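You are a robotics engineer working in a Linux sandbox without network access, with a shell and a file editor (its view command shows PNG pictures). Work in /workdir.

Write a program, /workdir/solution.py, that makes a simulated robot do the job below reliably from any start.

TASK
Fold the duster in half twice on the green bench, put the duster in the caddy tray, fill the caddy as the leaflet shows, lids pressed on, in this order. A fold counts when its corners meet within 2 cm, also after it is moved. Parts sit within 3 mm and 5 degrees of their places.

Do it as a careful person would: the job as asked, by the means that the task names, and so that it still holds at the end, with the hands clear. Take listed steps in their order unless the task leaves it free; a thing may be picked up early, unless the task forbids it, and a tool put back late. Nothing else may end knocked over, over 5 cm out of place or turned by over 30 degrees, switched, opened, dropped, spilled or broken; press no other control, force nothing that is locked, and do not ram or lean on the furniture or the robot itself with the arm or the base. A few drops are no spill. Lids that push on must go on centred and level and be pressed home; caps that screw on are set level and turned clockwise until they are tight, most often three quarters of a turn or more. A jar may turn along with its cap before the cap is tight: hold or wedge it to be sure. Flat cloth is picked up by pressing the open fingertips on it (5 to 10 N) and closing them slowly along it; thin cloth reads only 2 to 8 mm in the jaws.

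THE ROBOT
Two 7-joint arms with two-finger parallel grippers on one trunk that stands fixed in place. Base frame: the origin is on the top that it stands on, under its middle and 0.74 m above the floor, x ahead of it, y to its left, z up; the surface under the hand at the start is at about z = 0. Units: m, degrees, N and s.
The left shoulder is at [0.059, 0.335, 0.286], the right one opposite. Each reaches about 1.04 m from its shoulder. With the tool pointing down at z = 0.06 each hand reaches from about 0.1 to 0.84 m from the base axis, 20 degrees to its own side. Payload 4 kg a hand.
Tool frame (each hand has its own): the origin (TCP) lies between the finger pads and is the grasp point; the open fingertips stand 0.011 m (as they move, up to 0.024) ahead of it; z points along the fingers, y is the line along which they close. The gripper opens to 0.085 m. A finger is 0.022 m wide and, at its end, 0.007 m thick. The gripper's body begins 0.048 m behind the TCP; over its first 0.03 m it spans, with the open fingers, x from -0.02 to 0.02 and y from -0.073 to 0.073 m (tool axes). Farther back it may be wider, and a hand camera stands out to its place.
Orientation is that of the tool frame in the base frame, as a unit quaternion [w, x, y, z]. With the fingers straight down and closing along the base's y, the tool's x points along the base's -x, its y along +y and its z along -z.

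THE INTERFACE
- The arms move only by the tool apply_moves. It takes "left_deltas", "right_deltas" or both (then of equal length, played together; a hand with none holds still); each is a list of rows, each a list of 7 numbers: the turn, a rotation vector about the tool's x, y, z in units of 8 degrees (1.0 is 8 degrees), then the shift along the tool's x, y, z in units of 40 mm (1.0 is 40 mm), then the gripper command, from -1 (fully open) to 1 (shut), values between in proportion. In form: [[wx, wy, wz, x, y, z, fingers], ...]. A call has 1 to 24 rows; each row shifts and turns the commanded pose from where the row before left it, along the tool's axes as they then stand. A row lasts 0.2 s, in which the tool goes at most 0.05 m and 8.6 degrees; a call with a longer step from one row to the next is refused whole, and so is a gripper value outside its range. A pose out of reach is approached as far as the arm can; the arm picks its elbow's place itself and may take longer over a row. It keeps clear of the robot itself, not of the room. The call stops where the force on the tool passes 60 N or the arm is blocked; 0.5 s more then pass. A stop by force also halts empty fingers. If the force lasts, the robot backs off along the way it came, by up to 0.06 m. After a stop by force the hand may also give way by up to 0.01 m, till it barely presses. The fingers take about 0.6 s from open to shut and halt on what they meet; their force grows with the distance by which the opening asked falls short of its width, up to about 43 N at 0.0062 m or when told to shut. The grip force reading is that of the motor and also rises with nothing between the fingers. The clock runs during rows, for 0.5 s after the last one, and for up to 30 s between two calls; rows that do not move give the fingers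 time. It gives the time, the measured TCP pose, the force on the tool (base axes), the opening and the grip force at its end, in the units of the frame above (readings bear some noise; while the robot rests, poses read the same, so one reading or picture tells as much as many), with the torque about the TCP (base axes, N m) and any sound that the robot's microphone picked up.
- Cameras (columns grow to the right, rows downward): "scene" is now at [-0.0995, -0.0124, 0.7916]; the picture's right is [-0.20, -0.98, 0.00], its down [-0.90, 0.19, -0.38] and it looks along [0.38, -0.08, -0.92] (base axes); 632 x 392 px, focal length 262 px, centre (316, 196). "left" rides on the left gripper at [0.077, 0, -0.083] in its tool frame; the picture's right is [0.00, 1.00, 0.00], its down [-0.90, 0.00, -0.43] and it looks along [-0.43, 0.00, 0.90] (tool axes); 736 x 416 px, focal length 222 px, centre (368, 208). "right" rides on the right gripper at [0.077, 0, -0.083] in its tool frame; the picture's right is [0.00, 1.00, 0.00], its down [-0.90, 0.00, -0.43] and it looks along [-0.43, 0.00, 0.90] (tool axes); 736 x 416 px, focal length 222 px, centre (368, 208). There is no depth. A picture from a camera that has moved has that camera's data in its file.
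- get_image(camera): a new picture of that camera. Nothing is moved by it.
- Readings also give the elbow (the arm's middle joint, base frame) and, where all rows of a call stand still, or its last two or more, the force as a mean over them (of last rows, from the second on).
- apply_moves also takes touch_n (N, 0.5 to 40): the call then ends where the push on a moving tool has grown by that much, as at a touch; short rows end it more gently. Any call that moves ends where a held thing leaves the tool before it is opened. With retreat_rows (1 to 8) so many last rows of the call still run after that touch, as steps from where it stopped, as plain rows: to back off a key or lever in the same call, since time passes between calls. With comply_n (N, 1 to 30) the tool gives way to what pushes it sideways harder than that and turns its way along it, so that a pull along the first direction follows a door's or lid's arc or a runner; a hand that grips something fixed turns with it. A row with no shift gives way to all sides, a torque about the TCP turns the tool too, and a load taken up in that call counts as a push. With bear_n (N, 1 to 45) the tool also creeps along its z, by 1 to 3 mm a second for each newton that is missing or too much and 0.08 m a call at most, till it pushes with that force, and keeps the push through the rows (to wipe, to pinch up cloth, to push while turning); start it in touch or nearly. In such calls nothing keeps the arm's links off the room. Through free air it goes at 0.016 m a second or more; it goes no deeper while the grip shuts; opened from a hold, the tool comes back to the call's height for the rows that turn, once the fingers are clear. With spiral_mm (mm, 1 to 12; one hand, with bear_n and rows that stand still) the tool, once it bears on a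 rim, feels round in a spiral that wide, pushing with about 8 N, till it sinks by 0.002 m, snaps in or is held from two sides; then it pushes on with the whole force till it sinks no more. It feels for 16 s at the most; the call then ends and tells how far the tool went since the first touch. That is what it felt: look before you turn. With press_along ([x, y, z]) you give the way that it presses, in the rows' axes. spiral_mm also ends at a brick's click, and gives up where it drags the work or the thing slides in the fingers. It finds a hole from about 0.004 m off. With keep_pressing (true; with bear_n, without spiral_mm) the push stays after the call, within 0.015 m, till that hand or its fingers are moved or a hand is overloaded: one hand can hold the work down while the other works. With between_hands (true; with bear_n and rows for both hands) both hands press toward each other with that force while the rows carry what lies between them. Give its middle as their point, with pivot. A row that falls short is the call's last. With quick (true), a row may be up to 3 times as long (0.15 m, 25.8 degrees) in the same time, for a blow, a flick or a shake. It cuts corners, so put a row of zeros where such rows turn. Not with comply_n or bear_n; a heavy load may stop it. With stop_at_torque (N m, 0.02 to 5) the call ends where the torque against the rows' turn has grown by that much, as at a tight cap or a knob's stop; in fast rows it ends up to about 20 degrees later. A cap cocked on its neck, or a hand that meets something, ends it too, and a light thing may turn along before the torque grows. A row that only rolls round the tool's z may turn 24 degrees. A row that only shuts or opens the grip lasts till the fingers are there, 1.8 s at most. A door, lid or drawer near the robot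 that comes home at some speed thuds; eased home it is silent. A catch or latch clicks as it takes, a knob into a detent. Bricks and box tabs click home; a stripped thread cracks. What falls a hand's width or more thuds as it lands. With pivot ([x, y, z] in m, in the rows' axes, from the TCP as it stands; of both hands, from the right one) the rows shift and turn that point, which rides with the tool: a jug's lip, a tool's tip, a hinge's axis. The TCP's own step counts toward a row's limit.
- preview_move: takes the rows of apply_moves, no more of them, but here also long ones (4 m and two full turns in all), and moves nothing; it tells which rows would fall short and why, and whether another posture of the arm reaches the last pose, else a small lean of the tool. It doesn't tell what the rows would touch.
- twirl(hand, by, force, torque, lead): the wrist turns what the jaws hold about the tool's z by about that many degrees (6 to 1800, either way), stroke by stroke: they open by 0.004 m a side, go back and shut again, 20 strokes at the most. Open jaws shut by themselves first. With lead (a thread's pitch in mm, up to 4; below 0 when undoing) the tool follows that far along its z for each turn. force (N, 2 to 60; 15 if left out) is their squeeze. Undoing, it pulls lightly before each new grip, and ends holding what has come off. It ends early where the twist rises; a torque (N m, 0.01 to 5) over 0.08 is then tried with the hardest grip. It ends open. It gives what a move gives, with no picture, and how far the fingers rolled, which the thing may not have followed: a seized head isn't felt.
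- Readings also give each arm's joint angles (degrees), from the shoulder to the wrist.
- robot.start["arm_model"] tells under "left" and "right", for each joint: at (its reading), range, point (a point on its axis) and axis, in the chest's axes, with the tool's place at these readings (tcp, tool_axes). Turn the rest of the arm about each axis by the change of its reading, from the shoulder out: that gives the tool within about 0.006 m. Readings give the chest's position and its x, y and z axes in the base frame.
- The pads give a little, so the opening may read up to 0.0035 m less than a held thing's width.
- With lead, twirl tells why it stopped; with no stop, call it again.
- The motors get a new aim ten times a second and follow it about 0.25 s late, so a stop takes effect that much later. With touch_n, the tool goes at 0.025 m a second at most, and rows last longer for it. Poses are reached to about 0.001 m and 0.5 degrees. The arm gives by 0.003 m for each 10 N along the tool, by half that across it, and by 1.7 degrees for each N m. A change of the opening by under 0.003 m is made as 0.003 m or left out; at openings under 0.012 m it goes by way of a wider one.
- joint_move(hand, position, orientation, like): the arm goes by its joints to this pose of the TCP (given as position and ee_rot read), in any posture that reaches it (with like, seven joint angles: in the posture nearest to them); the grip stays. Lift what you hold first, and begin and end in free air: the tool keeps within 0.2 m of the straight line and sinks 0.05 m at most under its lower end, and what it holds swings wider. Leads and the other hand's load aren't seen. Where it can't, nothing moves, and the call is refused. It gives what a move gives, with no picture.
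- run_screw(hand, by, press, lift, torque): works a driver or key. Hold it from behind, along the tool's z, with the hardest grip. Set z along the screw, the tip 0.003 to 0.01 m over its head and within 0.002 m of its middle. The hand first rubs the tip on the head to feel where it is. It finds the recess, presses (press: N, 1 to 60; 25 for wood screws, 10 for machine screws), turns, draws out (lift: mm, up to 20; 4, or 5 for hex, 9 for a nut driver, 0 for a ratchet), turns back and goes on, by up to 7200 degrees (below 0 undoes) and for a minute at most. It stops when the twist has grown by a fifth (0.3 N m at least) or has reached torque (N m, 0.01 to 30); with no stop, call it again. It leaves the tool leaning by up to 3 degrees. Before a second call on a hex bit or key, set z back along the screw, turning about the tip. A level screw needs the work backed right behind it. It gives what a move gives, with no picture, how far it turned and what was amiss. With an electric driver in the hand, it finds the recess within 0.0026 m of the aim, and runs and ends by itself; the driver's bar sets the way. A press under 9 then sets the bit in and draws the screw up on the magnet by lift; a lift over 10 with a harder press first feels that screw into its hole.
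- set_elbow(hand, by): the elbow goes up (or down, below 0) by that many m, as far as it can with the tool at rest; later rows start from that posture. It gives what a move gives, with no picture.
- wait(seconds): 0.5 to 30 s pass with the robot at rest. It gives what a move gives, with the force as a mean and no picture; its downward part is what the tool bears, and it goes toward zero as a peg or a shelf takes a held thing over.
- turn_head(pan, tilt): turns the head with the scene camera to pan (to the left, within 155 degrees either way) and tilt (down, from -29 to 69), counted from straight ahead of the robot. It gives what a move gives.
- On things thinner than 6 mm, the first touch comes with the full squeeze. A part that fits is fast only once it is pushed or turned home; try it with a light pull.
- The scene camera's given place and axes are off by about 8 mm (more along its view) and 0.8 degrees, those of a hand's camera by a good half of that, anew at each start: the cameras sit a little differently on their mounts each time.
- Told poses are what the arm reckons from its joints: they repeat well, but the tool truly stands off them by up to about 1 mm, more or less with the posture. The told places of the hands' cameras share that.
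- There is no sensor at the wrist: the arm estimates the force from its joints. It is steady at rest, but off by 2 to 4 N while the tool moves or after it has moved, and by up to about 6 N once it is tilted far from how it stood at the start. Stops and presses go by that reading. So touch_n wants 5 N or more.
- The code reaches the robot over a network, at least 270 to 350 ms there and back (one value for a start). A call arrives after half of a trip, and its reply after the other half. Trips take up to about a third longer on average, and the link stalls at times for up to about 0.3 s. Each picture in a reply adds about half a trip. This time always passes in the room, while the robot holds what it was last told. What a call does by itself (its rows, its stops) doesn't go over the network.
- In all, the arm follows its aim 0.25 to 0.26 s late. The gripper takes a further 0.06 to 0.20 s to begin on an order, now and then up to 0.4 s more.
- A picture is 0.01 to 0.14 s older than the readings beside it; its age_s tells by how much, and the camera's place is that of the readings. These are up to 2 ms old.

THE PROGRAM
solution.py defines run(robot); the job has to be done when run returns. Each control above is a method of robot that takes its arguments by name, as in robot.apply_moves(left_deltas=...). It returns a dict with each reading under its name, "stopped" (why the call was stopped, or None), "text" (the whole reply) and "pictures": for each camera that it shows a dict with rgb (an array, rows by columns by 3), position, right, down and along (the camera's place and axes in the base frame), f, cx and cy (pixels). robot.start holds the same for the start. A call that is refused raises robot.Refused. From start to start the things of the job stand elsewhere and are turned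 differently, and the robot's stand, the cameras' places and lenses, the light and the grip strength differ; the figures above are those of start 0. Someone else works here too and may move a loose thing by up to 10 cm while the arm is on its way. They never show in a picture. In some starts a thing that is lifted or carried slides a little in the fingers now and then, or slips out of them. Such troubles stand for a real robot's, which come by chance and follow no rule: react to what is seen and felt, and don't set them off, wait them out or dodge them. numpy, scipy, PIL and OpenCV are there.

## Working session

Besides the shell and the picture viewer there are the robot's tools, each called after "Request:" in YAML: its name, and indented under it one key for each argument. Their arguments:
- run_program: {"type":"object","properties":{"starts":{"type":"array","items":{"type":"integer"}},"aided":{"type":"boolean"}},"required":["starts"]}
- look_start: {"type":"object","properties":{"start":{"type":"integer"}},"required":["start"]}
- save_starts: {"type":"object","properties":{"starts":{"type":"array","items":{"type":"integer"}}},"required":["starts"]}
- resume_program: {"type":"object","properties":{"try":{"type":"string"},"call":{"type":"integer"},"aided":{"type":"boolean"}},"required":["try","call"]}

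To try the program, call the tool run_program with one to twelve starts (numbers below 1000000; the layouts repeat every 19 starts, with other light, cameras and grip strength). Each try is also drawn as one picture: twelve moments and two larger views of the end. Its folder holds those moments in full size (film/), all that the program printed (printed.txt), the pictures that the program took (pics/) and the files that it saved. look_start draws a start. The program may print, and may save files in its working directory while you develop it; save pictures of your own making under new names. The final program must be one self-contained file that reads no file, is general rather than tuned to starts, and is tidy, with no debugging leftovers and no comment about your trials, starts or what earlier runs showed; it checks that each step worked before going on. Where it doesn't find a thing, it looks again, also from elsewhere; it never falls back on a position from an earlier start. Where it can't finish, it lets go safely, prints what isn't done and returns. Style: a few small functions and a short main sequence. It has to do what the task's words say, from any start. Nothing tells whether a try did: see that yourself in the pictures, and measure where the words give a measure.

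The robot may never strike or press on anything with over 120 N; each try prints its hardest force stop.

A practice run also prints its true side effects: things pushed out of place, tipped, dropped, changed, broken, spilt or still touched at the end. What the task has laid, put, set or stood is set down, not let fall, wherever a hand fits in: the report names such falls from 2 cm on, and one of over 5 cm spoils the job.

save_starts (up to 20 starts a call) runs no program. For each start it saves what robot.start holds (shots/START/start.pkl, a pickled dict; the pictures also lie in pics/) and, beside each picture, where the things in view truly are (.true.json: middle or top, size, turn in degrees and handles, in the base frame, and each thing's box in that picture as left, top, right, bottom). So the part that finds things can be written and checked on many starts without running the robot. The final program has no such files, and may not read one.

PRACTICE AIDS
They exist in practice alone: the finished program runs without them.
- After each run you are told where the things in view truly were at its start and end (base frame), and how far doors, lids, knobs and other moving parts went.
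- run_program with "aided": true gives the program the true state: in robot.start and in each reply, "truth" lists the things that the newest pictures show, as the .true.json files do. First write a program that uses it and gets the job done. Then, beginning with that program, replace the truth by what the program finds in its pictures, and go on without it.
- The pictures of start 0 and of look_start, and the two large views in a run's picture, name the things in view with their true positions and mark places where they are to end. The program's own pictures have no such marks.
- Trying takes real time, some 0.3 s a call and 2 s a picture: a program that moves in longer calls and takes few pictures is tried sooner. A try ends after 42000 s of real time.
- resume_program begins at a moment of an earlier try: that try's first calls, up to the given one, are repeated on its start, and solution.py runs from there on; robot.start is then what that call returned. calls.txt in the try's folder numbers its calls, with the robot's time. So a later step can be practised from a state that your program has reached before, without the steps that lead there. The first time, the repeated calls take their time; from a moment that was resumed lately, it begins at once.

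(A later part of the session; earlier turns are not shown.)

View /workdir/v/a.png

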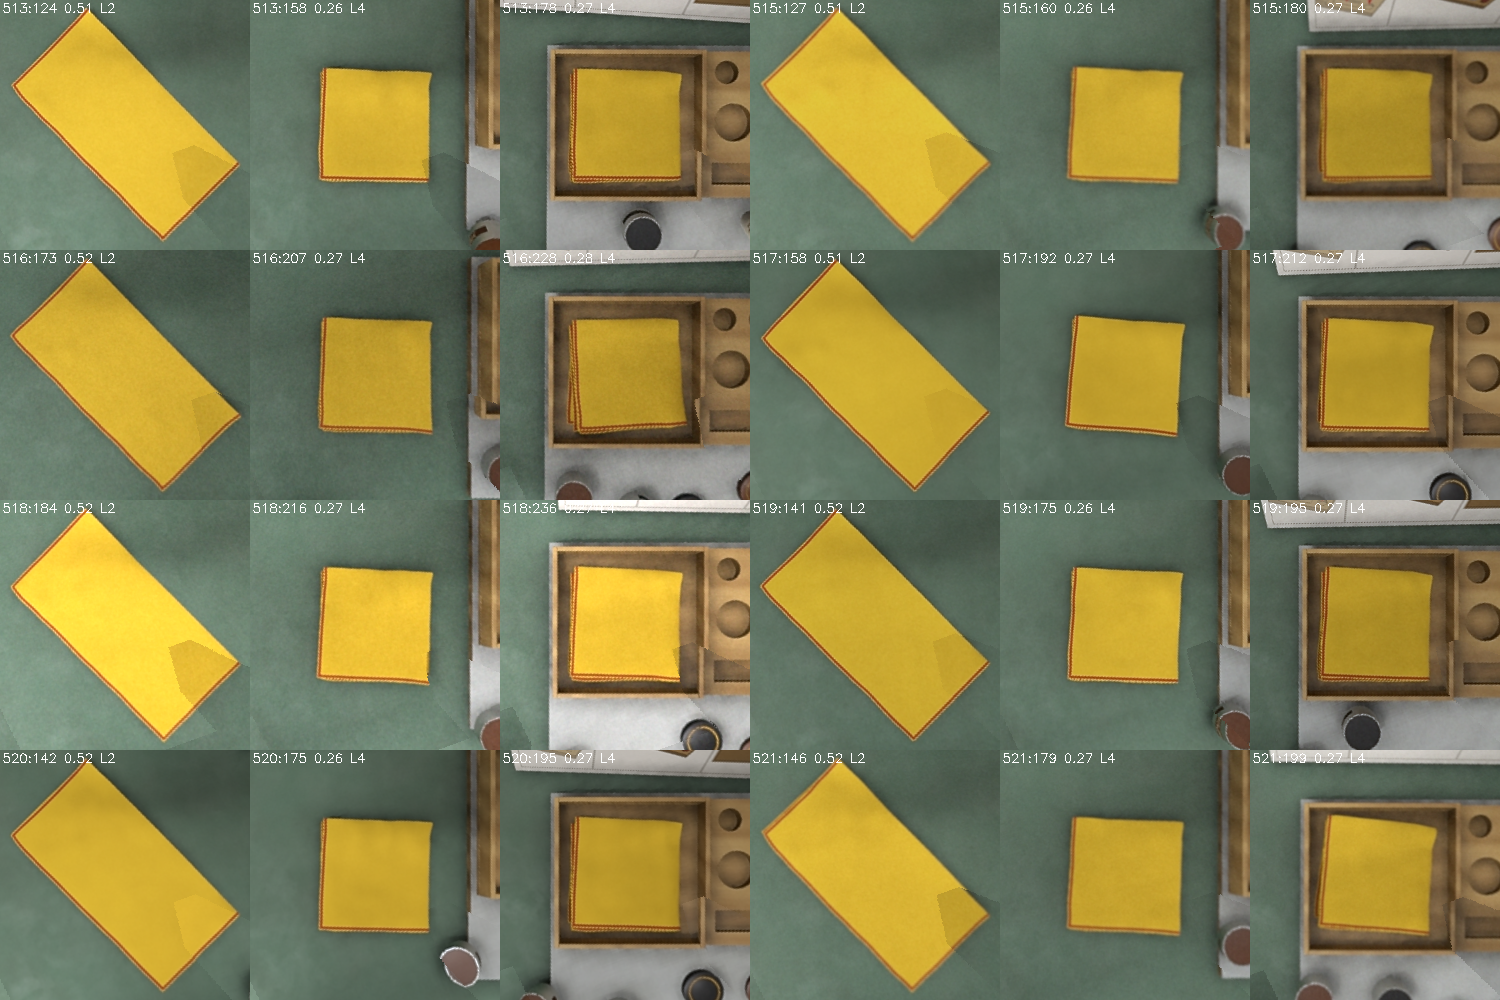

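```bash
cd /workdir/dev && cat build.sh; grep -n "class Spy" -A32 devlib.py; cat > mk_res.py <<'EOF'
from useq import *
run,n=sys.argv[1],int(sys.argv[2]); R=Run(run)
for k,V,P in overviews(R):
    if k==n: break
r=R.rig; pickle.dump(dict(mount=r.mount,room=(r.room.board,r.room.caddy,r.room.leaflet),white=r.white,view={k:v for k,v in V.__dict__.items() if k not in('corners',)},model=R.f.start['arm_model']),open(f'/workdir/dev/dumps/res_{run[-3:]}.pkl','wb')); print(k,V.size)
EOF
python3 mk_res.py 110_start514 418; python3 mk_res.py 110_start516 207
cat > exp40.py <<'EOF'
def resumed(robot,s):
    D=pickle.load(open(f'/workdir/dev/dumps/res_{s}.pkl','rb')); robot.start.setdefault('arm_model',D['model'])
    rig=Rig(Spy(robot)); rig.mount,rig.room,rig.white=D['mount'],Room(*D['room']),D['white']; V=TopView.__new__(TopView); V.__dict__.update(D['view'])
    return rig,V
def pins(rig,tag,grips):
    rig.robot.get_image(camera='left'); C,t=tc(rig); a,b=(apply(grips[h],Z*fingertip(0)) for h in HANDS); v=unit(level(a-b)); u=np.cross(v,Z)
    log('    #',tag,rig.robot.n,round(rig.robot.t),mm([rig.width(h)*10 for h in HANDS]),'u',mm((C-a)@u),'v',mm((C-a)@v),'z',mm(C[:,2]),'tip',mm(tips_of(rig)[:,2]*10))
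def second(rig,view):
    ends = (view.quad + np.roll(view.quad, -1, axis=0))[np.argsort(view.size)[2:]] / 2
    ends, end = ends[np.argsort(ends @ view.folds().sum(axis=0))], beside(rig, (rig.room.board[0, 3] + 0.39) / 2, 0.31)
    grips, up, down, off = halving(rig, ends + np.outer([-0.025, 0.012], unit(ends[0] - ends[1])), end, 88)
    low = {h: shifted(f, Z * (0.005 + 0.011 * abs(f[2, 0]))) for h, f in grips.items()}
    pins(rig,'start',grips)
    rig.jaws(dict.fromkeys(grips, .045))
    rig.glide({h: [low[h] @ pose(Z * (fingertip(0) - fingertip(.045)))] for h in grips}, 0.08)
    return grips,up,down,off,end
def run(robot):
    try: main(robot)
    except SystemExit: pass
    except Exception:
        import traceback; log('CRASH',traceback.format_exc())
EOF
cat > exp41.py <<'EOF'
def main(robot):
    rig,view=resumed(robot,514); grips,up,down,off,end=second(rig,view)
    left, right = (apply(grips[hand], Z * fingertip(0)) for hand in HANDS)
    tipped = about(right, spun(20, unit(np.cross(left - right, Z)))) @ grips["right"]
    rig.glide({"left": [shifted(grips["left"], 0.05 * Z)]}, 0.05)
    shut_on(rig, ["right"], on_top(rig, ["right"], 7)); pins(rig,'right',grips)
    rig.glide({"right": [shifted(tipped, 0.015 * Z)]}, 0.05)
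    rig.jaws({"left": .034}); pins(rig,'up',grips)
    rig.glide({"left": [shifted(grips["left"], .009 * Z)]}, 0.05); pins(rig,'down',grips)
    for o in (.017,.0102,.0068,.0034,0):
        try: rig.jaws({"left": o}, max(1,round((rig.opening['left']-o)/.0034)))
        except Trouble as t: log(t)
        pins(rig,f'o{o}',grips)
    log(rig.state['text'][:600])
EOF
cd .. && bash dev/build.sh dev/notes.py dev/exp40.py dev/exp41.py; sed -n 378,381p runs/110_start514/calls.txt
```

```text
#!/bin/bash
cd /workdir; cat $(ls src/*.py | grep -v 99_) dev/devlib.py "$@" > solution.py; python3 -m py_compile solution.py
python3 dev/dups.py; python3 -m pyflakes solution.py 2>/dev/null | grep -i undefined; true
6:class Spy:
7-    def __init__(s,robot):
8-        s._r=robot; s.start=robot.start; s.Refused=robot.Refused; s.n=0; s.truth=robot.start.get('truth'); s.f=open('calls.pkl','wb'); s.t=0
9-        pickle.dump(('start',{},{k:v for k,v in robot.start.items() if k!='pictures'}),s.f)
10-    def __getattr__(s,n):
11-        def f(**kw):
12-            s.n+=1
13-            r=getattr(s._r,n)(**kw)
14-            s.t=r.get('time_s',s.t)
15-            if 'truth' in r and r['pictures']: s.truth=r['truth']
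16-            d={k:v for k,v in r.items() if k!='pictures'}; d['cams']={c:{k:v for k,v in p.items() if k!='rgb'} for c,p in r['pictures'].items()}
17-            pickle.dump((n,kw,d),s.f); s.f.flush()
18-            if r.get('stopped') and 'as much' not in r['stopped']: log('  call',s.n,r['stopped'])
19-            for k,v in r.items():
20-                if 'sound' in k or 'heard' in k or 'out of reach' in k: log('  call',s.n,k,v)
21-            return r
22-        return f
23-def true_things(rig,name):
24-    T=rig.robot.truth; T=T['things'] if isinstance(T,dict) else T
25-    return [t for t in T if t['name']==name]
26-def true_duster(rig,cam='scene',tag=''):
27-    rig.robot.get_image(camera=cam); t=true_things(rig,'duster')
28-    if t:
29-        C=np.array(t[0]['own_corners']); log(tag,'call',rig.robot.n,'t',rig.robot.t,'duster',t[0]['own_corners'],t[0]['lies_open'],t[0]['top_z']); return C
30-def info(rig,h,tag=''):
31-    L=rig.state; log(tag,h,'call',rig.robot.n,'t',L['time_s'],'p',L[h+'_position'],'F',L[h+'_wrist_force'],'w',L[h+'_grip_width'],'g',L[h+'_gripper_force'],'J',L[h+'_joint angles'])
418 [0.29343676 0.14886559 0.29609007 0.14785478]
207 [0.14852259 0.15480707 0.14770305 0.15060888]
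DUPLICATES ['run']
378 827.7 s joint_move
379 828.8 s apply_moves
380 829.1 s get_image
381 830.8 s apply_moves
```

Request:
resume_program:
  try: "110_start514"
  call: 380
  aided: true

```text
start 514: the program ran to its end; ended at 897 s after 22 calls; force stops 0; side effects: duster is still touched; picture: runs/111_start514/film.png
truly, at the start (base frame, m): duster middle [0.391, 0.361, 0.022], its own corners [[0.322, 0.299, 0.005], [0.308, 0.387, 0.001], [0.439, 0.337, 0.025], [0.438, 0.268, 0.001]], 20% lying open; green bench top [0.325, -0.135, 0.0], turned 90.0 degrees; caddy tray top [0.365, -0.078, 0.018], turned 90.0 degrees; small oil bottle middle [0.414, -0.489, 0.015], turned 2.0 degrees; small cleaner bottle middle [0.264, -0.383, 0.053], turned -104.0 degrees; small cream bottle middle [0.31, -0.395, 0.053], turned -90.0 degrees; polish tin middle [0.184, 0.043, 0.021], turned -31.0 degrees; polish tin middle [0.175, -0.051, 0.026], turned -46.0 degrees; shine brush middle [0.185, -0.407, 0.028], turned -102.0 degrees; polish knob middle [0.26, -0.432, 0.035], turned 76.0 degrees; polish lid middle [0.192, -0.315, 0.017], turned -172.0 degrees; polish lid middle [0.178, -0.169, 0.017], turned -65.0 degrees; caddy leaflet middle [0.593, -0.259, 0.133], turned -90.0 degrees; care caddy middle [0.365, -0.157, 0.026], turned -90.0 degrees; caddy board middle [0.315, -0.205, 0.006], turned -90.0 degrees
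truly, at the end (base frame, m): duster middle [0.388, 0.278, 0.006], its own corners [[0.446, 0.422, 0.001], [0.243, 0.223, 0.004], [0.243, 0.226, 0.004], [0.442, 0.424, 0.005]], 47% lying open; green bench top [0.325, -0.135, 0.0], turned 90.0 degrees; caddy tray top [0.365, -0.078, 0.018], turned 90.0 degrees; small oil bottle middle [0.414, -0.489, 0.015], turned 2.0 degrees; small cleaner bottle middle [0.264, -0.383, 0.053], turned -104.0 degrees; polish tin middle [0.184, 0.043, 0.021], turned -31.0 degrees; polish tin middle [0.175, -0.051, 0.026], turned -46.0 degrees; shine brush middle [0.185, -0.407, 0.028], turned -102.0 degrees; polish knob middle [0.26, -0.432, 0.035], turned 76.0 degrees; polish lid middle [0.192, -0.315, 0.017], turned -172.0 degrees; polish lid middle [0.178, -0.169, 0.017], turned -65.0 degrees; leather coin purse middle [0.355, 0.546, 0.008], turned -4.0 degrees; brown mailer right inner wall middle [0.227, 0.642, 0.002], turned to 0.0 degrees (shut 90.0, open 0.0); brown mailer right wall top middle [0.227, 0.681, 0.002], turned to 0.0 degrees (shut 90.0, open 0.0); care caddy middle [0.365, -0.157, 0.026], turned -90.0 degrees; brown mailer right back ear middle [0.318, 0.736, 0.002], turned to 0.0 degrees (shut 90.0, open 0.0)
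truly, parts that move: brown mailer right outer wall turns from 90 (shut) to 0 (open) degrees: -0 at the start, -0 to -0 on the way, -0 at the end; brown mailer right front ear turns from 90 (shut) to 0 (open) degrees: -0 at the start, -0 to -0 on the way, -0 at the end; brown mailer right inner wall turns from 90 (shut) to 0 (open) degrees: 0 at the start, 0 to 0 on the way, 0 at the end; brown mailer right wall top turns from 90 (shut) to 0 (open) degrees: 0 at the start, 0 to 0 on the way, 0 at the end; brown mailer right back ear turns from 90 (shut) to 0 (open) degrees: 0 at the start, 0 to 0 on the way, 0 at the end
```

```bash
cd /workdir; cat runs/111_start514/log.txt | cut -c1-200; cat > dev/strip.py <<'EOF'
import sys,glob,cv2,numpy as np,os
fs=[f for d in sys.argv[2:] for f in sorted(glob.glob(f'/workdir/runs/{d}*/pics/*_{os.environ.get("CAM","left")}.png'),key=lambda f:int(os.path.basename(f).split('_')[0])) if '/000_' not in f][-int(os.environ.get('N',12)):]
x0,y0,x1,y1=eval(os.environ.get('BOX','218,130,518,330')); cols=int(sys.argv[1]); T=[]
for f in fs:
    im=cv2.imread(f)[y0:y1,x0:x1]; k=1500/cols/(x1-x0); im=cv2.resize(im,None,fx=k,fy=k,interpolation=cv2.INTER_CUBIC); cv2.putText(im,os.path.basename(f)[:4],(2,14),0,.5,(255,255,255),1); T.append(im)
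T+=[T[0]*0]*(-len(T)%cols); cv2.imwrite('/workdir/v/a.png',np.vstack([np.hstack(T[i:i+cols]) for i in range(0,len(T),cols)]))
EOF
N=9 python3 dev/strip.py 3 111
```

```text
[ 1096]   leans [4, 8]
[ 1097]     # start 1 0 [244,244] u [148,-147,-146,147] v [18,21,24,25] z [1,3,4,5] tip [560,565]
[ 1142]   shut 6 [(0.0048, 7)]
[ 1144]     # right 7 846 [456,48] u [149,-146,-145,148] v [8,7,9,11] z [1,4,4,5] tip [496,13]
[ 1161]     # up 10 850 [344,28] u [142,-143,-141,141] v [4,7,8,8] z [1,4,5,5] tip [495,87]
[ 1168]     # down 12 852 [344,28] u [142,-143,-140,141] v [4,7,9,8] z [1,4,5,5] tip [88,87]
[ 1249]     # o0.017 14 878 [164,28] u [142,-142,-140,140] v [4,7,9,8] z [1,4,4,5] tip [91,86]
[ 1280]     # o0.0102 16 890 [92,28] u [142,-142,-140,141] v [4,7,9,8] z [1,4,4,5] tip [91,86]
[ 1287]     # o0.0068 18 892 [68,28] u [142,-142,-140,141] v [4,7,9,8] z [1,4,4,5] tip [91,86]
[ 1293]     # o0.0034 20 894 [40,28] u [142,-142,-140,141] v [4,7,9,8] z [1,4,4,5] tip [91,86]
[ 1298]     # o0 22 896 [0,28] u [142,-142,-140,141] v [4,7,9,8] z [1,4,4,5] tip [91,86]
[ 1298] time_s: 896.1
left_position: [0.3496, 0.3164, 0.0335]
left_ee_rot: [-0.035, 0.38, 0.924, 0.015]
left_wrist_force: [0.0, -1.7, 1.4]
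left_mean force: [0.04, -1.73, 1.42]
left_ft_torque: [0.24, -0.08, 0.1]
left_grip_width: 0.0
left_gripper_force: 32.9
left_joint angles: [32.0, 35.3, 36.3, 133.2, -41.2, 26.3, -97.1]
left_elbow: [0.2719, 0.205, 0.6269]
right_position: [0.4347, 0.2303, 0.0303]
right_ee_rot: [-0.088, 0.897, -0.372, -0.222]
right_wrist_force: [0.8, -1.6, -0.4]
right_mean force: [0.8, -1.61, -0.31]
right_ft_torque: [0.08, 0.19, 0.14]
right_grip_width: 0.0028
right_gripper_force: 40.9
r
```

View /workdir/v/a.png

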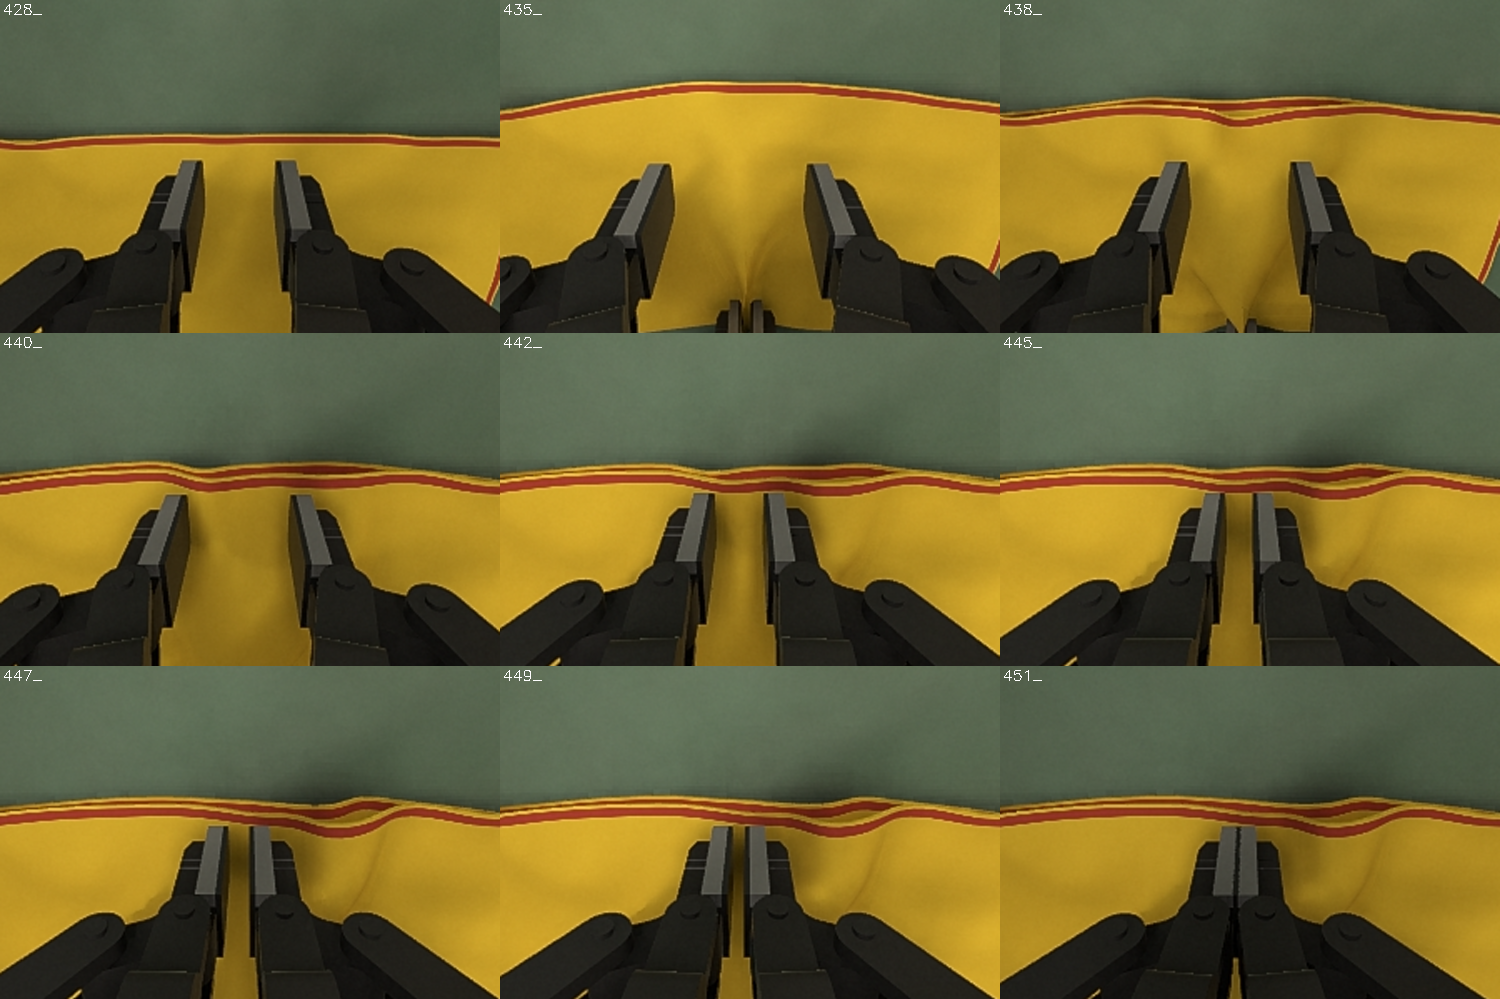

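```bash
cd /workdir && cat dev/rec.py | head -20; python3 - <<'EOF'
import sys,glob,re,numpy as np; sys.path.insert(0,'dev')
from rec import calls
from scipy.spatial.transform import Rotation as R
def tip(d,h):
    w,x,y,z=d[h+'_ee_rot']; return round((d[h+'_position'][2]+R.from_quat([x,y,z,w]).as_matrix()[2,2]*.0245)*1000,1)
for d in sorted(glob.glob('runs/109_start*'))+['runs/111_start514']:
    C=calls(d); out=[]
    for l in open(d+'/log.txt'):
        m=re.search(r'# up (\d+).* u (\[.*?\]) v (\[.*?\])',l)
        if m:
            n=int(m[1]); u=eval(m[2]); u.sort(); k=max(i for i in range(n) if 'bear_n' in C[i][1])
            out.append(f"z{tip(C[n][2],'right')} g{294-(u[2]+u[3]-u[0]-u[1])//2} F{C[k+1][2]['right_wrist_force'][2]:.0f}/{C[k][1]['bear_n']:.0f}")
    print(d[5:],' | '.join(out))
C=calls('runs/111_start514')
for i in range(3,11): print(i,C[i][0],C[i][1].get('bear_n'),tip(C[i][2],'right'),C[i][2]['right_wrist_force'],C[i][2]['right_grip_width'])
EOF
```

```text
# recorded pictures of a run, as Picture objects
import sys,glob,json,pickle,cv2,numpy as np; sys.path.insert(0,'/workdir/dev')
from off import load_src
from mont import mont
def calls(run):
    f=open(run+'/calls.pkl','rb'); out=[]
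    try:
        while True: out.append(pickle.load(f))
    except (EOFError,pickle.UnpicklingError): return out
class Stub:
    def __init__(s,start): s.start=start
class Rec:
    def __init__(s,ns,run):
        s.ns=ns; s.run=run; s.calls=calls(run); st=s.calls[0][2]; st.setdefault('arm_model',pickle.load(open('/workdir/shots/0/start.pkl','rb'))['arm_model']); s.rig=ns['Rig'](Stub(st)); s.shots=[]; files=sorted(f for f in glob.glob(run+'/pics/*.png') if '/000_' not in f); files=files[len(files)-sum(c[0]=='get_image' for c in s.calls):]; k=0; state=st; s.truth={}
        for i,(n,kw,d) in enumerate(s.calls):
            if 'left_position' in d: state=d
            t=d.get('truth') or []; t=t['things'] if isinstance(t,dict) else t
            for x in t:
                if 'centre' in x: s.truth.setdefault((x['name'],tuple(x['centre'])),x)
            if n=='get_image': s.shots.append(dict(cam=kw['camera'],file=files[k],state=state,meta=d['cams'][kw['camera']],truth=t,call=i)); k+=1Traceback (most recent call last):
  File "<stdin>", line 12, in <module>
  File "<stdin>", line 5, in tip
KeyError: 'right_ee_rot'
```

```bash
cd /workdir && python3 - <<'EOF'
import sys,glob,re,numpy as np; sys.path.insert(0,'dev')
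from rec import calls
from scipy.spatial.transform import Rotation as R
def tip(d,h):
    w,x,y,z=d[h+'_ee_rot']; return round((d[h+'_position'][2]+R.from_quat([x,y,z,w]).as_matrix()[2,2]*.0245)*1000,1)
for d in sorted(glob.glob('runs/109_start*'))+['runs/111_start514']:
    C=calls(d); out=[]
    for l in open(d+'/log.txt'):
        m=re.search(r'# up (\d+).* u (\[.*?\]) v (\[.*?\])',l)
        if m:
            n=int(m[1]); u=eval(m[2]); u.sort(); k=max(i for i in range(n) if 'bear_n' in C[i][1])
            out.append(f"z{tip(C[n-1][2],'right')} g{294-(u[2]+u[3]-u[0]-u[1])//2} F{C[k+1][2]['right_wrist_force'][2]:.0f}/{C[k][1]['bear_n']:.0f}")
    print(d[5:],' | '.join(out))
C=calls('runs/111_start514')
for i in range(3,11):
    if C[i][0]!='get_image': print(i,C[i][0],C[i][1].get('bear_n'),tip(C[i][2],'right'),C[i][2]['right_wrist_force'],C[i][2]['right_grip_width'])
EOF
```

```text
109_start234 z11.3 g13 F6/7 | z9.7 g8 F7/7 | z7.6 g9 F10/9 | z9.6 g9 F9/9
109_start236 z10.2 g13 F7/7 | z9.6 g8 F8/7 | z8.2 g11 F7/7 | z9.4 g10 F7/7
109_start238 z7.1 g12 F8/7 | z8.3 g14 F8/7 | z8.5 g12 F8/7 | z8.0 g12 F8/7
109_start242 z8.6 g8 F7/7 | z9.9 g13 F9/9 | z10.1 g8 F8/9 | z8.8 g11 F8/9
109_start247 z8.6 g12 F7/8 | z7.7 g7 F7/8
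109_start253 z9.0 g10 F8/7 | z9.7 g12 F6/7 | z9.8 g10 F7/8 | z8.4 g2 F8/8
109_start255 z10.0 g6 F9/10 | z10.4 g13 F8/8 | z8.3 g12 F10/9 | z10.9 g13 F8/7
109_start257 z8.5 g14 F7/7 | z8.8 g15 F9/8
109_start261 z9.3 g12 F7/8 | z9.7 g9 F7/7 | z9.9 g12 F8/7 | z8.3 g8 F10/9
109_start272 z8.3 g10 F9/9 | z8.4 g11 F8/9 | z10.3 g13 F8/7 | z9.4 g13 F8/7
109_start274 z8.0 g8 F7/8 | z10.2 g13 F7/7 | z8.5 g10 F8/7 | z9.0 g10 F7/7
109_start280 z8.9 g9 F8/8 | z8.4 g14 F9/8 | z8.3 g12 F7/7 | z9.2 g12 F8/8
111_start514 z8.7 g11 F7/7
3 apply_moves None 3.8 [-0.3, -0.3, -0.8] 0.0456
4 apply_moves None 3.7 [-0.3, -0.4, -0.8] 0.0456
5 apply_moves 7 1.3 [-1.6, -1.2, 7.0] 0.0048
6 apply_moves None 1.3 [-1.7, -1.3, 7.1] 0.0048
8 apply_moves None 7.9 [-1.4, -0.7, -1.9] 0.0028
9 apply_moves None 8.7 [0.5, -1.4, -0.3] 0.0028
```

```bash
cd /workdir && cat > dev/exp41.py <<'EOF'
def main(robot):
    rig,view=resumed(robot,514); grips,up,down,off,end=second(rig,view)
    left, right = (apply(grips[hand], Z * fingertip(0)) for hand in HANDS)
    tipped = about(right, spun(20, unit(np.cross(left - right, Z)))) @ grips["right"]
    rig.glide({"left": [shifted(grips["left"], 0.05 * Z)]}, 0.05)
    shut_on(rig, ["right"], on_top(rig, ["right"], 7))
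    rig.glide({"right": [shifted(tipped, 0.015 * Z)]}, 0.05)
    for opening,height in ((.034,.009),(.085,.008),(.085,.006)):
        rig.jaws({"left": opening}); pins(rig,'up',grips)
        rig.glide({"left": [shifted(grips["left"], (height-fingertip(0)+fingertip(opening)) * Z)]}, 0.05); pins(rig,'down',grips)
        for part in np.array_split(np.linspace(opening,0,round(opening/.004))[1:],2):
            before=rig.opening['left']; rig.opening['left']=part[-1]
            rows=[[0,0,0,0,0,(fingertip(a)-fingertip(b))/.04,1-2*b/FULL_OPEN] for a,b in zip([before,*part],part)]
            try: rig.play({'left':rows})
            except Trouble as t: log(t)
            pins(rig,f'o{part[-1]:.3f}',grips)
        rig.play({"left": [[0] * 6 + [1]]})
        if rig.width('left')>.0026: break
        rig.jaws({'left':.016}); rig.glide({"left": [shifted(grips["left"], 0.03 * Z)]}, 0.05)
    carry(rig, stepped(grips, 0.02 * Z), 0.05); pins(rig,'lifted',grips)
EOF
bash dev/build.sh dev/notes.py dev/exp40.py dev/exp41.py
```

```text
DUPLICATES ['run']
```

Request:
resume_program:
  try: "110_start514"
  call: 380
  aided: true

```text
start 514: the program ran to its end; ended at 948 s after 29 calls; force stops 0; side effects: duster is still touched; picture: runs/112_start514/film.png
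truly, at the start (base frame, m): duster middle [0.391, 0.361, 0.022], its own corners [[0.322, 0.299, 0.005], [0.308, 0.387, 0.001], [0.439, 0.337, 0.025], [0.438, 0.268, 0.001]], 20% lying open; green bench top [0.325, -0.135, 0.0], turned 90.0 degrees; caddy tray top [0.365, -0.078, 0.018], turned 90.0 degrees; small oil bottle middle [0.414, -0.489, 0.015], turned 2.0 degrees; small cleaner bottle middle [0.264, -0.383, 0.053], turned -104.0 degrees; small cream bottle middle [0.31, -0.395, 0.053], turned -90.0 degrees; polish tin middle [0.184, 0.043, 0.021], turned -31.0 degrees; polish tin middle [0.175, -0.051, 0.026], turned -46.0 degrees; shine brush middle [0.185, -0.407, 0.028], turned -102.0 degrees; polish knob middle [0.26, -0.432, 0.035], turned 76.0 degrees; polish lid middle [0.192, -0.315, 0.017], turned -172.0 degrees; polish lid middle [0.178, -0.169, 0.017], turned -65.0 degrees; caddy leaflet middle [0.593, -0.259, 0.133], turned -90.0 degrees; care caddy middle [0.365, -0.157, 0.026], turned -90.0 degrees; caddy board middle [0.315, -0.205, 0.006], turned -90.0 degrees
truly, at the end (base frame, m): duster middle [0.383, 0.283, 0.008], its own corners [[0.448, 0.422, 0.001], [0.242, 0.239, 0.005], [0.247, 0.262, 0.001], [0.392, 0.404, 0.001]], 45% lying open; green bench top [0.325, -0.135, 0.0], turned 90.0 degrees; caddy tray top [0.365, -0.078, 0.018], turned 90.0 degrees; small oil bottle middle [0.414, -0.489, 0.015], turned 2.0 degrees; small cleaner bottle middle [0.264, -0.383, 0.053], turned -104.0 degrees; polish tin middle [0.184, 0.043, 0.021], turned -31.0 degrees; polish tin middle [0.175, -0.051, 0.026], turned -46.0 degrees; shine brush middle [0.185, -0.407, 0.028], turned -102.0 degrees; polish lid middle [0.192, -0.315, 0.017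], turned -172.0 degrees; polish lid middle [0.178, -0.169, 0.017], turned -65.0 degrees; leather coin purse middle [0.355, 0.546, 0.008], turned -4.0 degrees; brown mailer right inner wall middle [0.227, 0.642, 0.002], turned to 0.0 degrees (shut 90.0, open 0.0); brown mailer right wall top middle [0.227, 0.681, 0.002], turned to 0.0 degrees (shut 90.0, open 0.0); care caddy middle [0.365, -0.157, 0.026], turned -90.0 degrees; brown mailer right back ear middle [0.318, 0.736, 0.002], turned to 0.0 degrees (shut 90.0, open 0.0); brown mailer right outer wall middle [0.227, 0.721, 0.002], turned to -0.0 degrees (shut 90.0, open 0.0)
truly, parts that move: brown mailer right inner wall turns from 90 (shut) to 0 (open) degrees: 0 at the start, 0 to 0 on the way, 0 at the end; brown mailer right wall top turns from 90 (shut) to 0 (open) degrees: 0 at the start, 0 to 0 on the way, 0 at the end; brown mailer right outer wall turns from 90 (shut) to 0 (open) degrees: -0 at the start, -0 to -0 on the way, -0 at the end; brown mailer right back ear turns from 90 (shut) to 0 (open) degrees: 0 at the start, 0 to 0 on the way, 0 at the end
```

```bash
cd /workdir; cat runs/112_start514/log.txt | cut -c1-200; N=12 python3 dev/strip.py 4 112
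```

```text
[    0]   leans [4, 8]
[    1]     # start 1 0 [244,244] u [148,-147,-146,147] v [18,21,24,25] z [1,3,4,5] tip [557,564]
[   43]   shut 6 [(0.0052, 7)]
[   54]     # up 9 849 [344,32] u [144,-145,-142,140] v [4,6,7,8] z [1,4,5,5] tip [505,86]
[   62]     # down 11 851 [344,32] u [143,-145,-142,141] v [4,6,7,7] z [1,4,5,5] tip [68,87]
[  138]     # o0.015 13 872 [136,32] u [143,-145,-139,140] v [4,6,9,8] z [1,4,4,6] tip [83,85]
[  164]     # o0.000 15 880 [20,32] u [143,-143,-132,127] v [4,6,13,13] z [1,5,3,4] tip [87,85]
[  180]     # up 20 885 [852,32] u [145,-144,-133,132] v [1,5,13,11] z [1,5,3,6] tip [299,85]
[  189]     # down 22 888 [852,32] u [145,-144,-133,132] v [1,5,13,11] z [1,5,3,6] tip [-58,88]
[  247]     # o0.043 24 906 [424,32] u [144,-144,-131,120] v [3,5,15,15] z [1,5,3,2] tip [54,86]
[  393]     # o0.000 26 944 [36,32] u [143,-131,-114,90] v [4,19,28,28] z [1,5,2,1] tip [86,86]
[  409]     # lifted 29 947 [28,32] u [144,-131,-111,91] v [3,19,32,30] z [1,5,1,1] tip [195,198]
```

View /workdir/v/a.png

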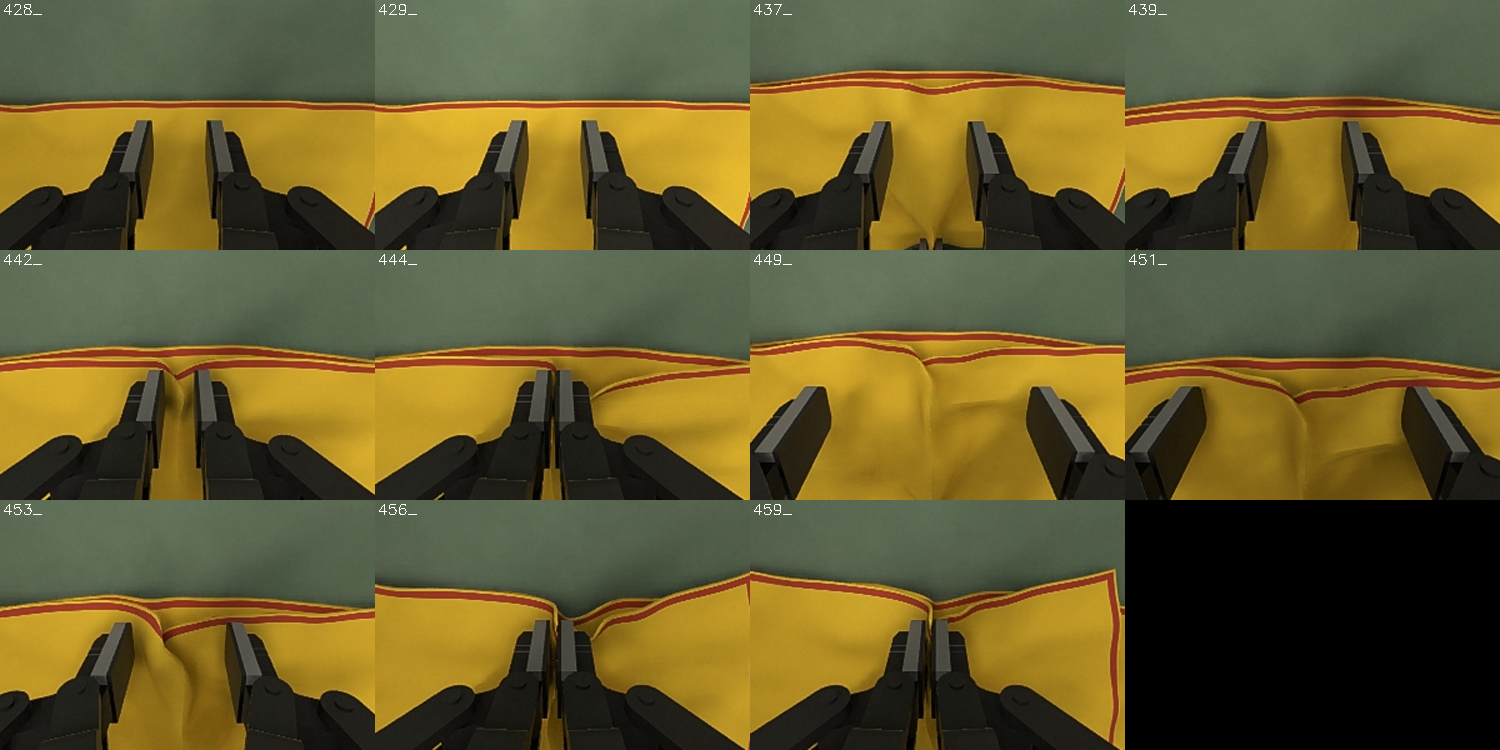

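```bash
cd /workdir && python3 - <<'EOF'
import sys,glob,re,os,numpy as np,cv2; sys.path.insert(0,'dev')
from rec import calls
T=[]
for d in sorted(glob.glob('runs/10[79]_start*'))+['runs/111_start514','runs/112_start514']:
    C=calls(d); G=[i for i,c in enumerate(C) if c[0]=='get_image']; F=sorted((f for f in glob.glob(d+'/pics/*.png') if '/000_' not in f),key=lambda f:int(os.path.basename(f).split('_')[0]))[-len(G):]
    L=open(d+'/log.txt').read()
    m=re.search(r'# up (\d+).*?(\[.*?\]) u (\[.*?\]) v (\[.*?\]) z (\[.*?\])',L); a=re.search(r'ACT (lo.*)',L); w=re.search(r'# lifted .*?(\[.*?\]) u (\[.*?\])',L)
    u,v,z=(np.array(eval(m[k])) for k in (3,4,5))
    pairs=[(0,1),(3,2)] if u[0]*u[1]<0 else [(0,3),(1,2)]
    pairs.sort(key=lambda p:z[list(p)].sum()); g=[295-abs(u[a_]-u[b]) for a_,b in pairs]
    g2=[295-abs(eval(w[2])[a_]-eval(w[2])[b]) for a_,b in pairs] if w else ''
    im=cv2.imread(F[G.index(int(m[1]))])[150:330,218:518].copy(); cv2.putText(im,f'{d[-3:]} g{g[0]},{g[1]} v{v.mean():.0f} {m[2]}',(2,12),0,.45,(255,255,255),1); cv2.putText(im,f'{a[1] if a else ""} {g2}',(2,26),0,.45,(255,255,255),1); T.append(im)
T=T[1:]; cols=5; T+=[T[0]*0]*(-len(T)%cols); cv2.imwrite('/workdir/v/a.png',np.vstack([np.hstack(T[i:i+cols]) for i in range(0,len(T),cols)]))
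EOF
```

```text
(no output)
```

View /workdir/v/a.png

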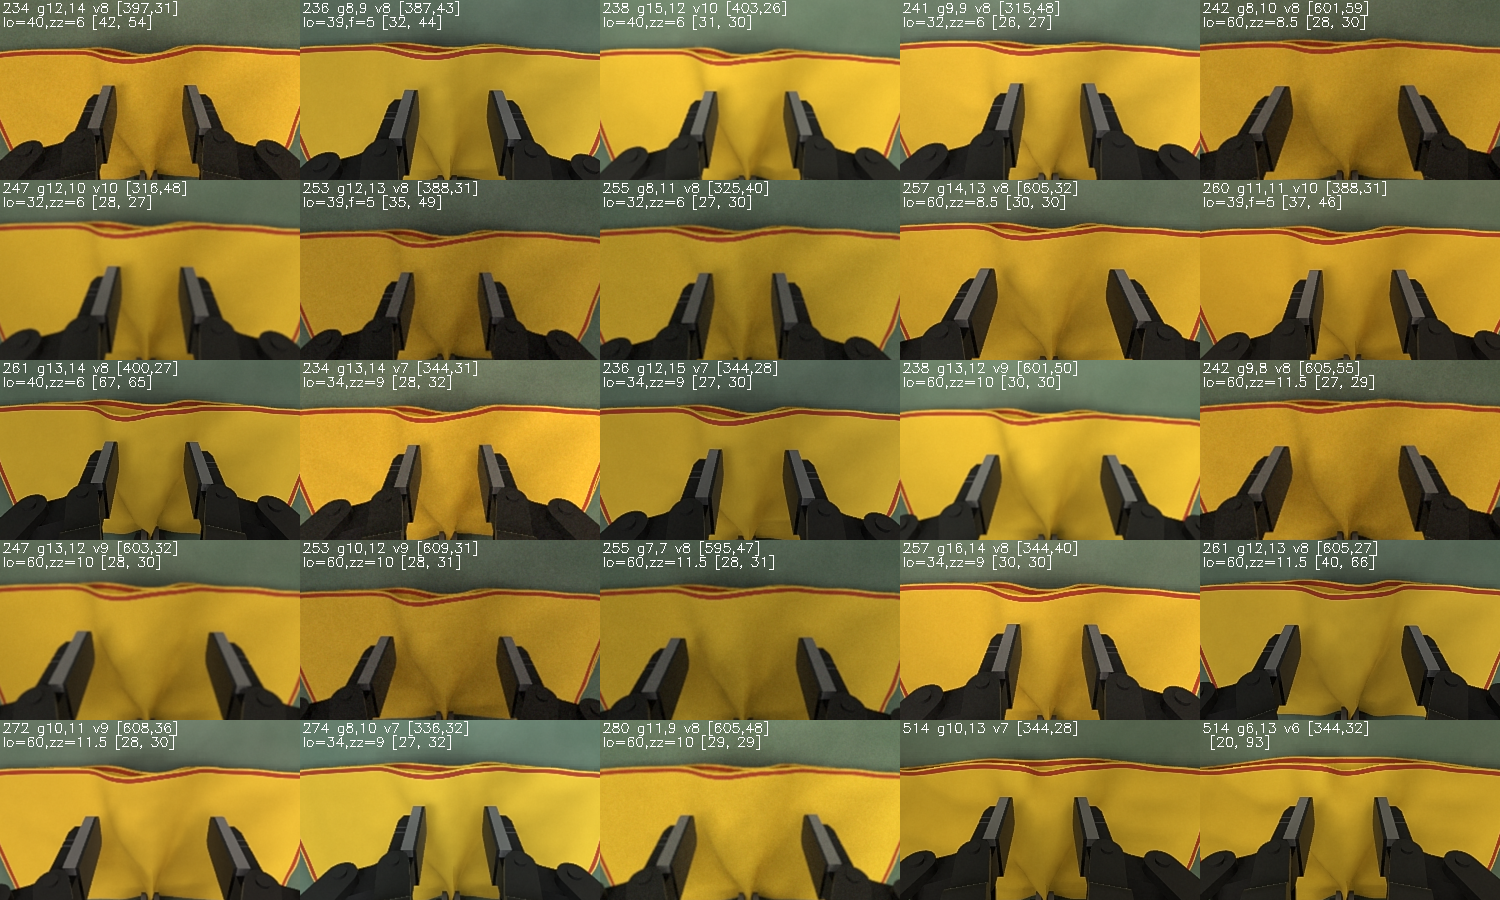

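```bash
cd /workdir && sed -n 20,40p dev/rec.py; cat > dev/t_dent.py <<'EOF'
import sys,glob,re,os,numpy as np,cv2; sys.path.insert(0,'/workdir/dev')
from rec import *
ns=load_src('/workdir/dev/notes.py'); globals().update({k:v for k,v in ns.items() if k[:2]!='__'})
def dent(picture,left,right):
    out=unit(level(left-right)); view=TopView([picture],left,0.09); across=np.arange(-0.05,0.0501,0.002)
    reach=view.at(view.mask,level(left)+np.outer(across,np.cross(out,Z))+np.arange(0,0.05,CELL)[:,None,None]*out).sum(axis=0)*CELL
    reach=ndimage.uniform_filter1d(reach,3)
    d=(reach[:-28]+reach[28:])/2-reach[14:-14]
    return d.max(),across[14:-14][d.argmax()]
for d in sorted(glob.glob('runs/10[79]_start*'))+['runs/111_start514','runs/112_start514']:
    R=Rec(ns,d); L=open(d+'/log.txt').read(); out=[]; rig=R.rig
    for h in HANDS:
        if m:=re.search(r'calibrate '+h+r' (\[.*?\])',L): rig.mount[h]=np.eye(4),nudge(np.array(eval(m[1]))[3:]/1000)
    first=next(s for s in R.shots if s['cam']=='left'); rig.white['left']=white_of(cv2.imread(first['file'] if '514' not in d else 'runs/110_start514/pics/'+sorted(f for f in os.listdir('runs/110_start514/pics') if f.endswith('left.png'))[1])[:,:,::-1].astype(np.float32))
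    for m in re.finditer(r'(?:ACT (lo\S*).*?)?# up (\d+)',L,re.S):
        s=next(s for s in R.shots if s['call']==int(m[2])); rig.state=s['state']
        p=picture_of(rig,'left',dict(s['meta'],rgb=cv2.imread(s['file'])[:,:,::-1])); a,b=dent(p,*tips_of(rig))
        w=re.search(r'# lifted .*?\[(\d+).*? u (\[.*?\])',L[m.end():]); u=sorted(eval(w[2])) if w else [0]*4
        out.append(f"{a*1000:.1f}@{b*1000:.0f} {m[1]} w{w[1] if w else ''} d{max(u[1]-u[0],u[3]-u[2])}")
    print(d[5:],' | '.join(out).replace('lo=','').replace('zz=',''))
EOF
python3 dev/t_dent.py
```

```text
            if n=='get_image': s.shots.append(dict(cam=kw['camera'],file=files[k],state=state,meta=d['cams'][kw['camera']],truth=t,call=i)); k+=1
    def pic(s,i):
        x=s.shots[i]; s.rig.state=x['state']; return s.ns['picture_of'](s.rig,x['cam'],dict(x['meta'],rgb=cv2.imread(x['file'])[:,:,::-1]))
    def pics(s,cam): return [s.pic(i) for i,x in enumerate(s.shots) if x['cam']==cam]
    def true(s,name): return [t for t in s.truth.values() if t['name']==name]
def bgr(p,scale=1):
    im=np.clip(p.rgb[:,:,::-1]*170,0,255).astype(np.uint8)
    return cv2.resize(im,None,fx=scale,fy=scale,interpolation=cv2.INTER_CUBIC) if scale!=1 else im.copy()
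def dots(im,px,col,scale=1,r=1):
    for u,v in (np.asarray(px).reshape(-1,2)+.5)*scale-.5:
        if -50<u<9000 and -50<v<9000: cv2.circle(im,(int(round(u*4)),int(round(v*4))),r*4,col,-1,cv2.LINE_AA if r>1 else 8,2)
def draw(ns,im,p,shape,frame,col=(255,0,255),scale=1,r=1):
    e=shape.edges(ns['apply'](np.linalg.inv(frame),p.camera[:3,3]))[0]; dots(im,p.project(ns['apply'](frame,e)),col,scale,r)
PAL={'green':(60,120,60),'grey':(170,170,170),'wood':(70,130,190),'amber':(0,140,255),'yellow':(0,255,255),'blue':(255,80,0),'cream':(230,255,255),'red':(0,0,255),'brown':(30,50,110),'black':(0,0,0),'metal':(255,200,200),'gold':(0,200,200)}
def classes(ns,p): 
    im=(np.einsum('chw,ck->hwk',p.chances,np.array([PAL.get(c,(0,0,0)) for c in ns['COLOURS']],np.float32))+(1-p.chance(*[c for c in ns['COLOURS'] if c in PAL]))[...,None]*[255,0,255]).clip(0,255).astype(np.uint8); return im
def calibrated(ns,s,run=None,hands=('right',)):
    r=Rec(ns,run or f'runs/013_start{s}'); rig=r.rig; rig.room=ns['find_room']([r.pic(0)]); out={}
    for h in hands:
        I=[i for i,x in enumerate(r.shots) if x['cam']==h]
        if not run: I=I[:1]+I[2:] if h=='right' else I[1:4]
107_start228 3.2@-2 60,8.5 w39 d1 | 3.2@0 40,6 w51 d3 | 2.5@0 39,f=5 w48 d13
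107_start234 4.8@-2 40,6 w40 d12 | 0.5@6 60,4.5 w40 d8
107_start236 2.4@-6 39,f=5 w53 d14 | 1.9@-2 60,4.5 w99 d16 | 1.8@2 60,8.5 w31 d15 | 1.7@2 40,6 w37 d11
107_start238 3.8@-8 40,6 w40 d2 | 4.1@0 39,f=5 w40 d2
107_start241 2.1@-2 32,6 w63 d1 | 3.3@-2 60,8.5 w40 d2
107_start242 1.5@0 60,8.5 w35 d1 | 1.4@-6 60,4.5 w40 d3 | 1.9@4 39,f=5 w64 d2 | 2.7@-2 32,6 w44 d0
107_start247 3.7@-4 32,6 w48 d3 | 2.1@0 60,8.5 w48 d2
107_start253 4.4@-2 39,f=5 w44 d15 | 3.1@4 32,6 w95 d17 | 2.9@2 60,8.5 w95 d19 | 1.9@-6 40,6 w99 d18
107_start255 3.9@-4 32,6 w47 d3 | 5.7@-2 60,4.5 w40 d2 | 2.5@-2 40,6 w40 d3 | 1.2@-2 39,f=5 w99 d9
107_start257 3.8@0 60,8.5 w52 d2 | 1.6@4 40,6 w40 d10 | 0.5@8 39,f=5 w43 d17 | 3.0@2 32,6 w101 d15
107_start260 4.2@-2 39,f=5 w51 d11 | 1.6@-2 32,6 w99 d16 | 1.2@8 60,8.5 w95 d19 | 5.0@2 40,6 w95 d18
107_start261 3.1@-2 40,6 w47 d4 | 1.1@2 39,f=5 w45 d2 | 0.8@-22 32,6 w35 d2 | 0.8@0 60,8.5 w55 d1
109_start234 4.9@-2 34,9 w40 d5 | 1.4@-4 60,10 w37 d3 | 1.5@-2 60,11.5 w31 d2 | 1.6@-2 60,13 w37 d1
109_start236 4.5@2 34,9 w53 d4 | 1.4@-4 60,10 w37 d4 | 2.9@2 60,11.5 w37 d3 | 1.1@4 60,13 w31 d4
109_start238 3.1@-8 60,10 w40 d2 | 2.9@0 60,11.5 w36 d2 | 3.5@0 34,9 w43 d1 | 1.4@2 60,13 w33 d2
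109_start242 1.3@-2 60,11.5 w40 d2 | 2.8@-4 34,9 w53 d2 | 0.1@-10 60,10 w33 d3 | 1.9@-4 60,13 w40 d3
109_start247 2.8@-6 60,10 w48 d2 | 0.0@10 60,11.5 w28 d3
109_start253 4.3@-2 60,10 w41 d4 | 3.3@-2 60,11.5 w44 d6 | 2.8@-4 34,9 w48 d4 | -0.2@16 60,13 w20 d13
109_start255 2.3@-4 60,11.5 w47 d4 | 3.9@2 34,9 w40 d2 | 3.7@0 60,10 w59 d2 | 3.2@0 60,13 w37 d3
109_start257 3.9@-6 34,9 w43 d0 | 1.7@2 60,10 w32 d11
109_start261 3.3@4 60,11.5 w35 d14 | -0.2@-12 34,9 w40 d4 | 1.1@6 60,10 w35 d3 | 0.3@14 60,13 w27 d4
109_start272 4.5@2 60,11.5 w40 d2 | 3.9@4 34,9 w44 d2 | 4.4@6 60,10 w40 d4 | 4.3@-2 60,13 w36 d4
109_start274 2.2@-2 34,9 w41 d5 | 4.2@-2 60,10 w43 d2 | 2.2@-2 60,11.5 w36 d4 | 2.4@-2 60,13 w36 d2
109_start280 2.1@0 60,10 w48 d1 | 4.2@-2 60,11.5 w48 d1 | 2.5@2 34,9 w40 d2 | 3.5@0 60,13 w53 d3
111_start514 1.2@-2 None w d0
112_start514 0.0@14 None w28 d53 | 0.6@-2 None w28 d53
```

```bash
cd /workdir && cat > dev/exp41.py <<'EOF'
def dent(picture,left,right):
    out=unit(level(left-right)); view=TopView([picture],left,0.09); across=np.arange(-0.05,0.0501,0.002)
    reach=view.at(view.mask,level(left)+np.outer(across,np.cross(out,Z))+np.arange(-.02,0.05,CELL)[:,None,None]*out).sum(axis=0)*CELL
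    reach=ndimage.uniform_filter1d(reach,3)
    d=(reach[:-28]+reach[28:])/2-reach[14:-14]
    log('dent',mm([d.max()*10,across[14:-14][d.argmax()]])); return d.max()
def main(robot):
    rig,view=resumed(robot,514); grips,up,down,off,end=second(rig,view)
    left, right = (apply(grips[hand], Z * fingertip(0)) for hand in HANDS)
    tipped = about(right, spun(20, unit(np.cross(left - right, Z)))) @ grips["right"]
    rig.glide({"left": [shifted(grips["left"], 0.05 * Z)]}, 0.05)
    shut_on(rig, ["right"], on_top(rig, ["right"], 7))
    rig.jaws({"left": .034})
    for lift in (.015,.025,.04,.055,.07):
        rig.glide({"right": [shifted(tipped, lift * Z)]}, 0.05)
        if lift>.015:
            pins(rig,f'high{lift}',grips)
            rig.glide({"right": [shifted(tipped, .01 * Z)]}, 0.05)
        d=dent(look(rig,'left'),left,right)
        if d>.002: break
    pins(rig,'up',grips)
    rig.glide({"left": [shifted(grips["left"], .009 * Z)]}, 0.05); pins(rig,'down',grips)
    rig.jaws({"left": 0}, 10); rig.play({"left": [[0] * 6 + [1]]})
    carry(rig, stepped(grips, 0.02 * Z), 0.05); pins(rig,'lifted',grips)
EOF
bash dev/build.sh dev/notes.py dev/exp40.py dev/exp41.py
```

```text
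DUPLICATES ['run']
```

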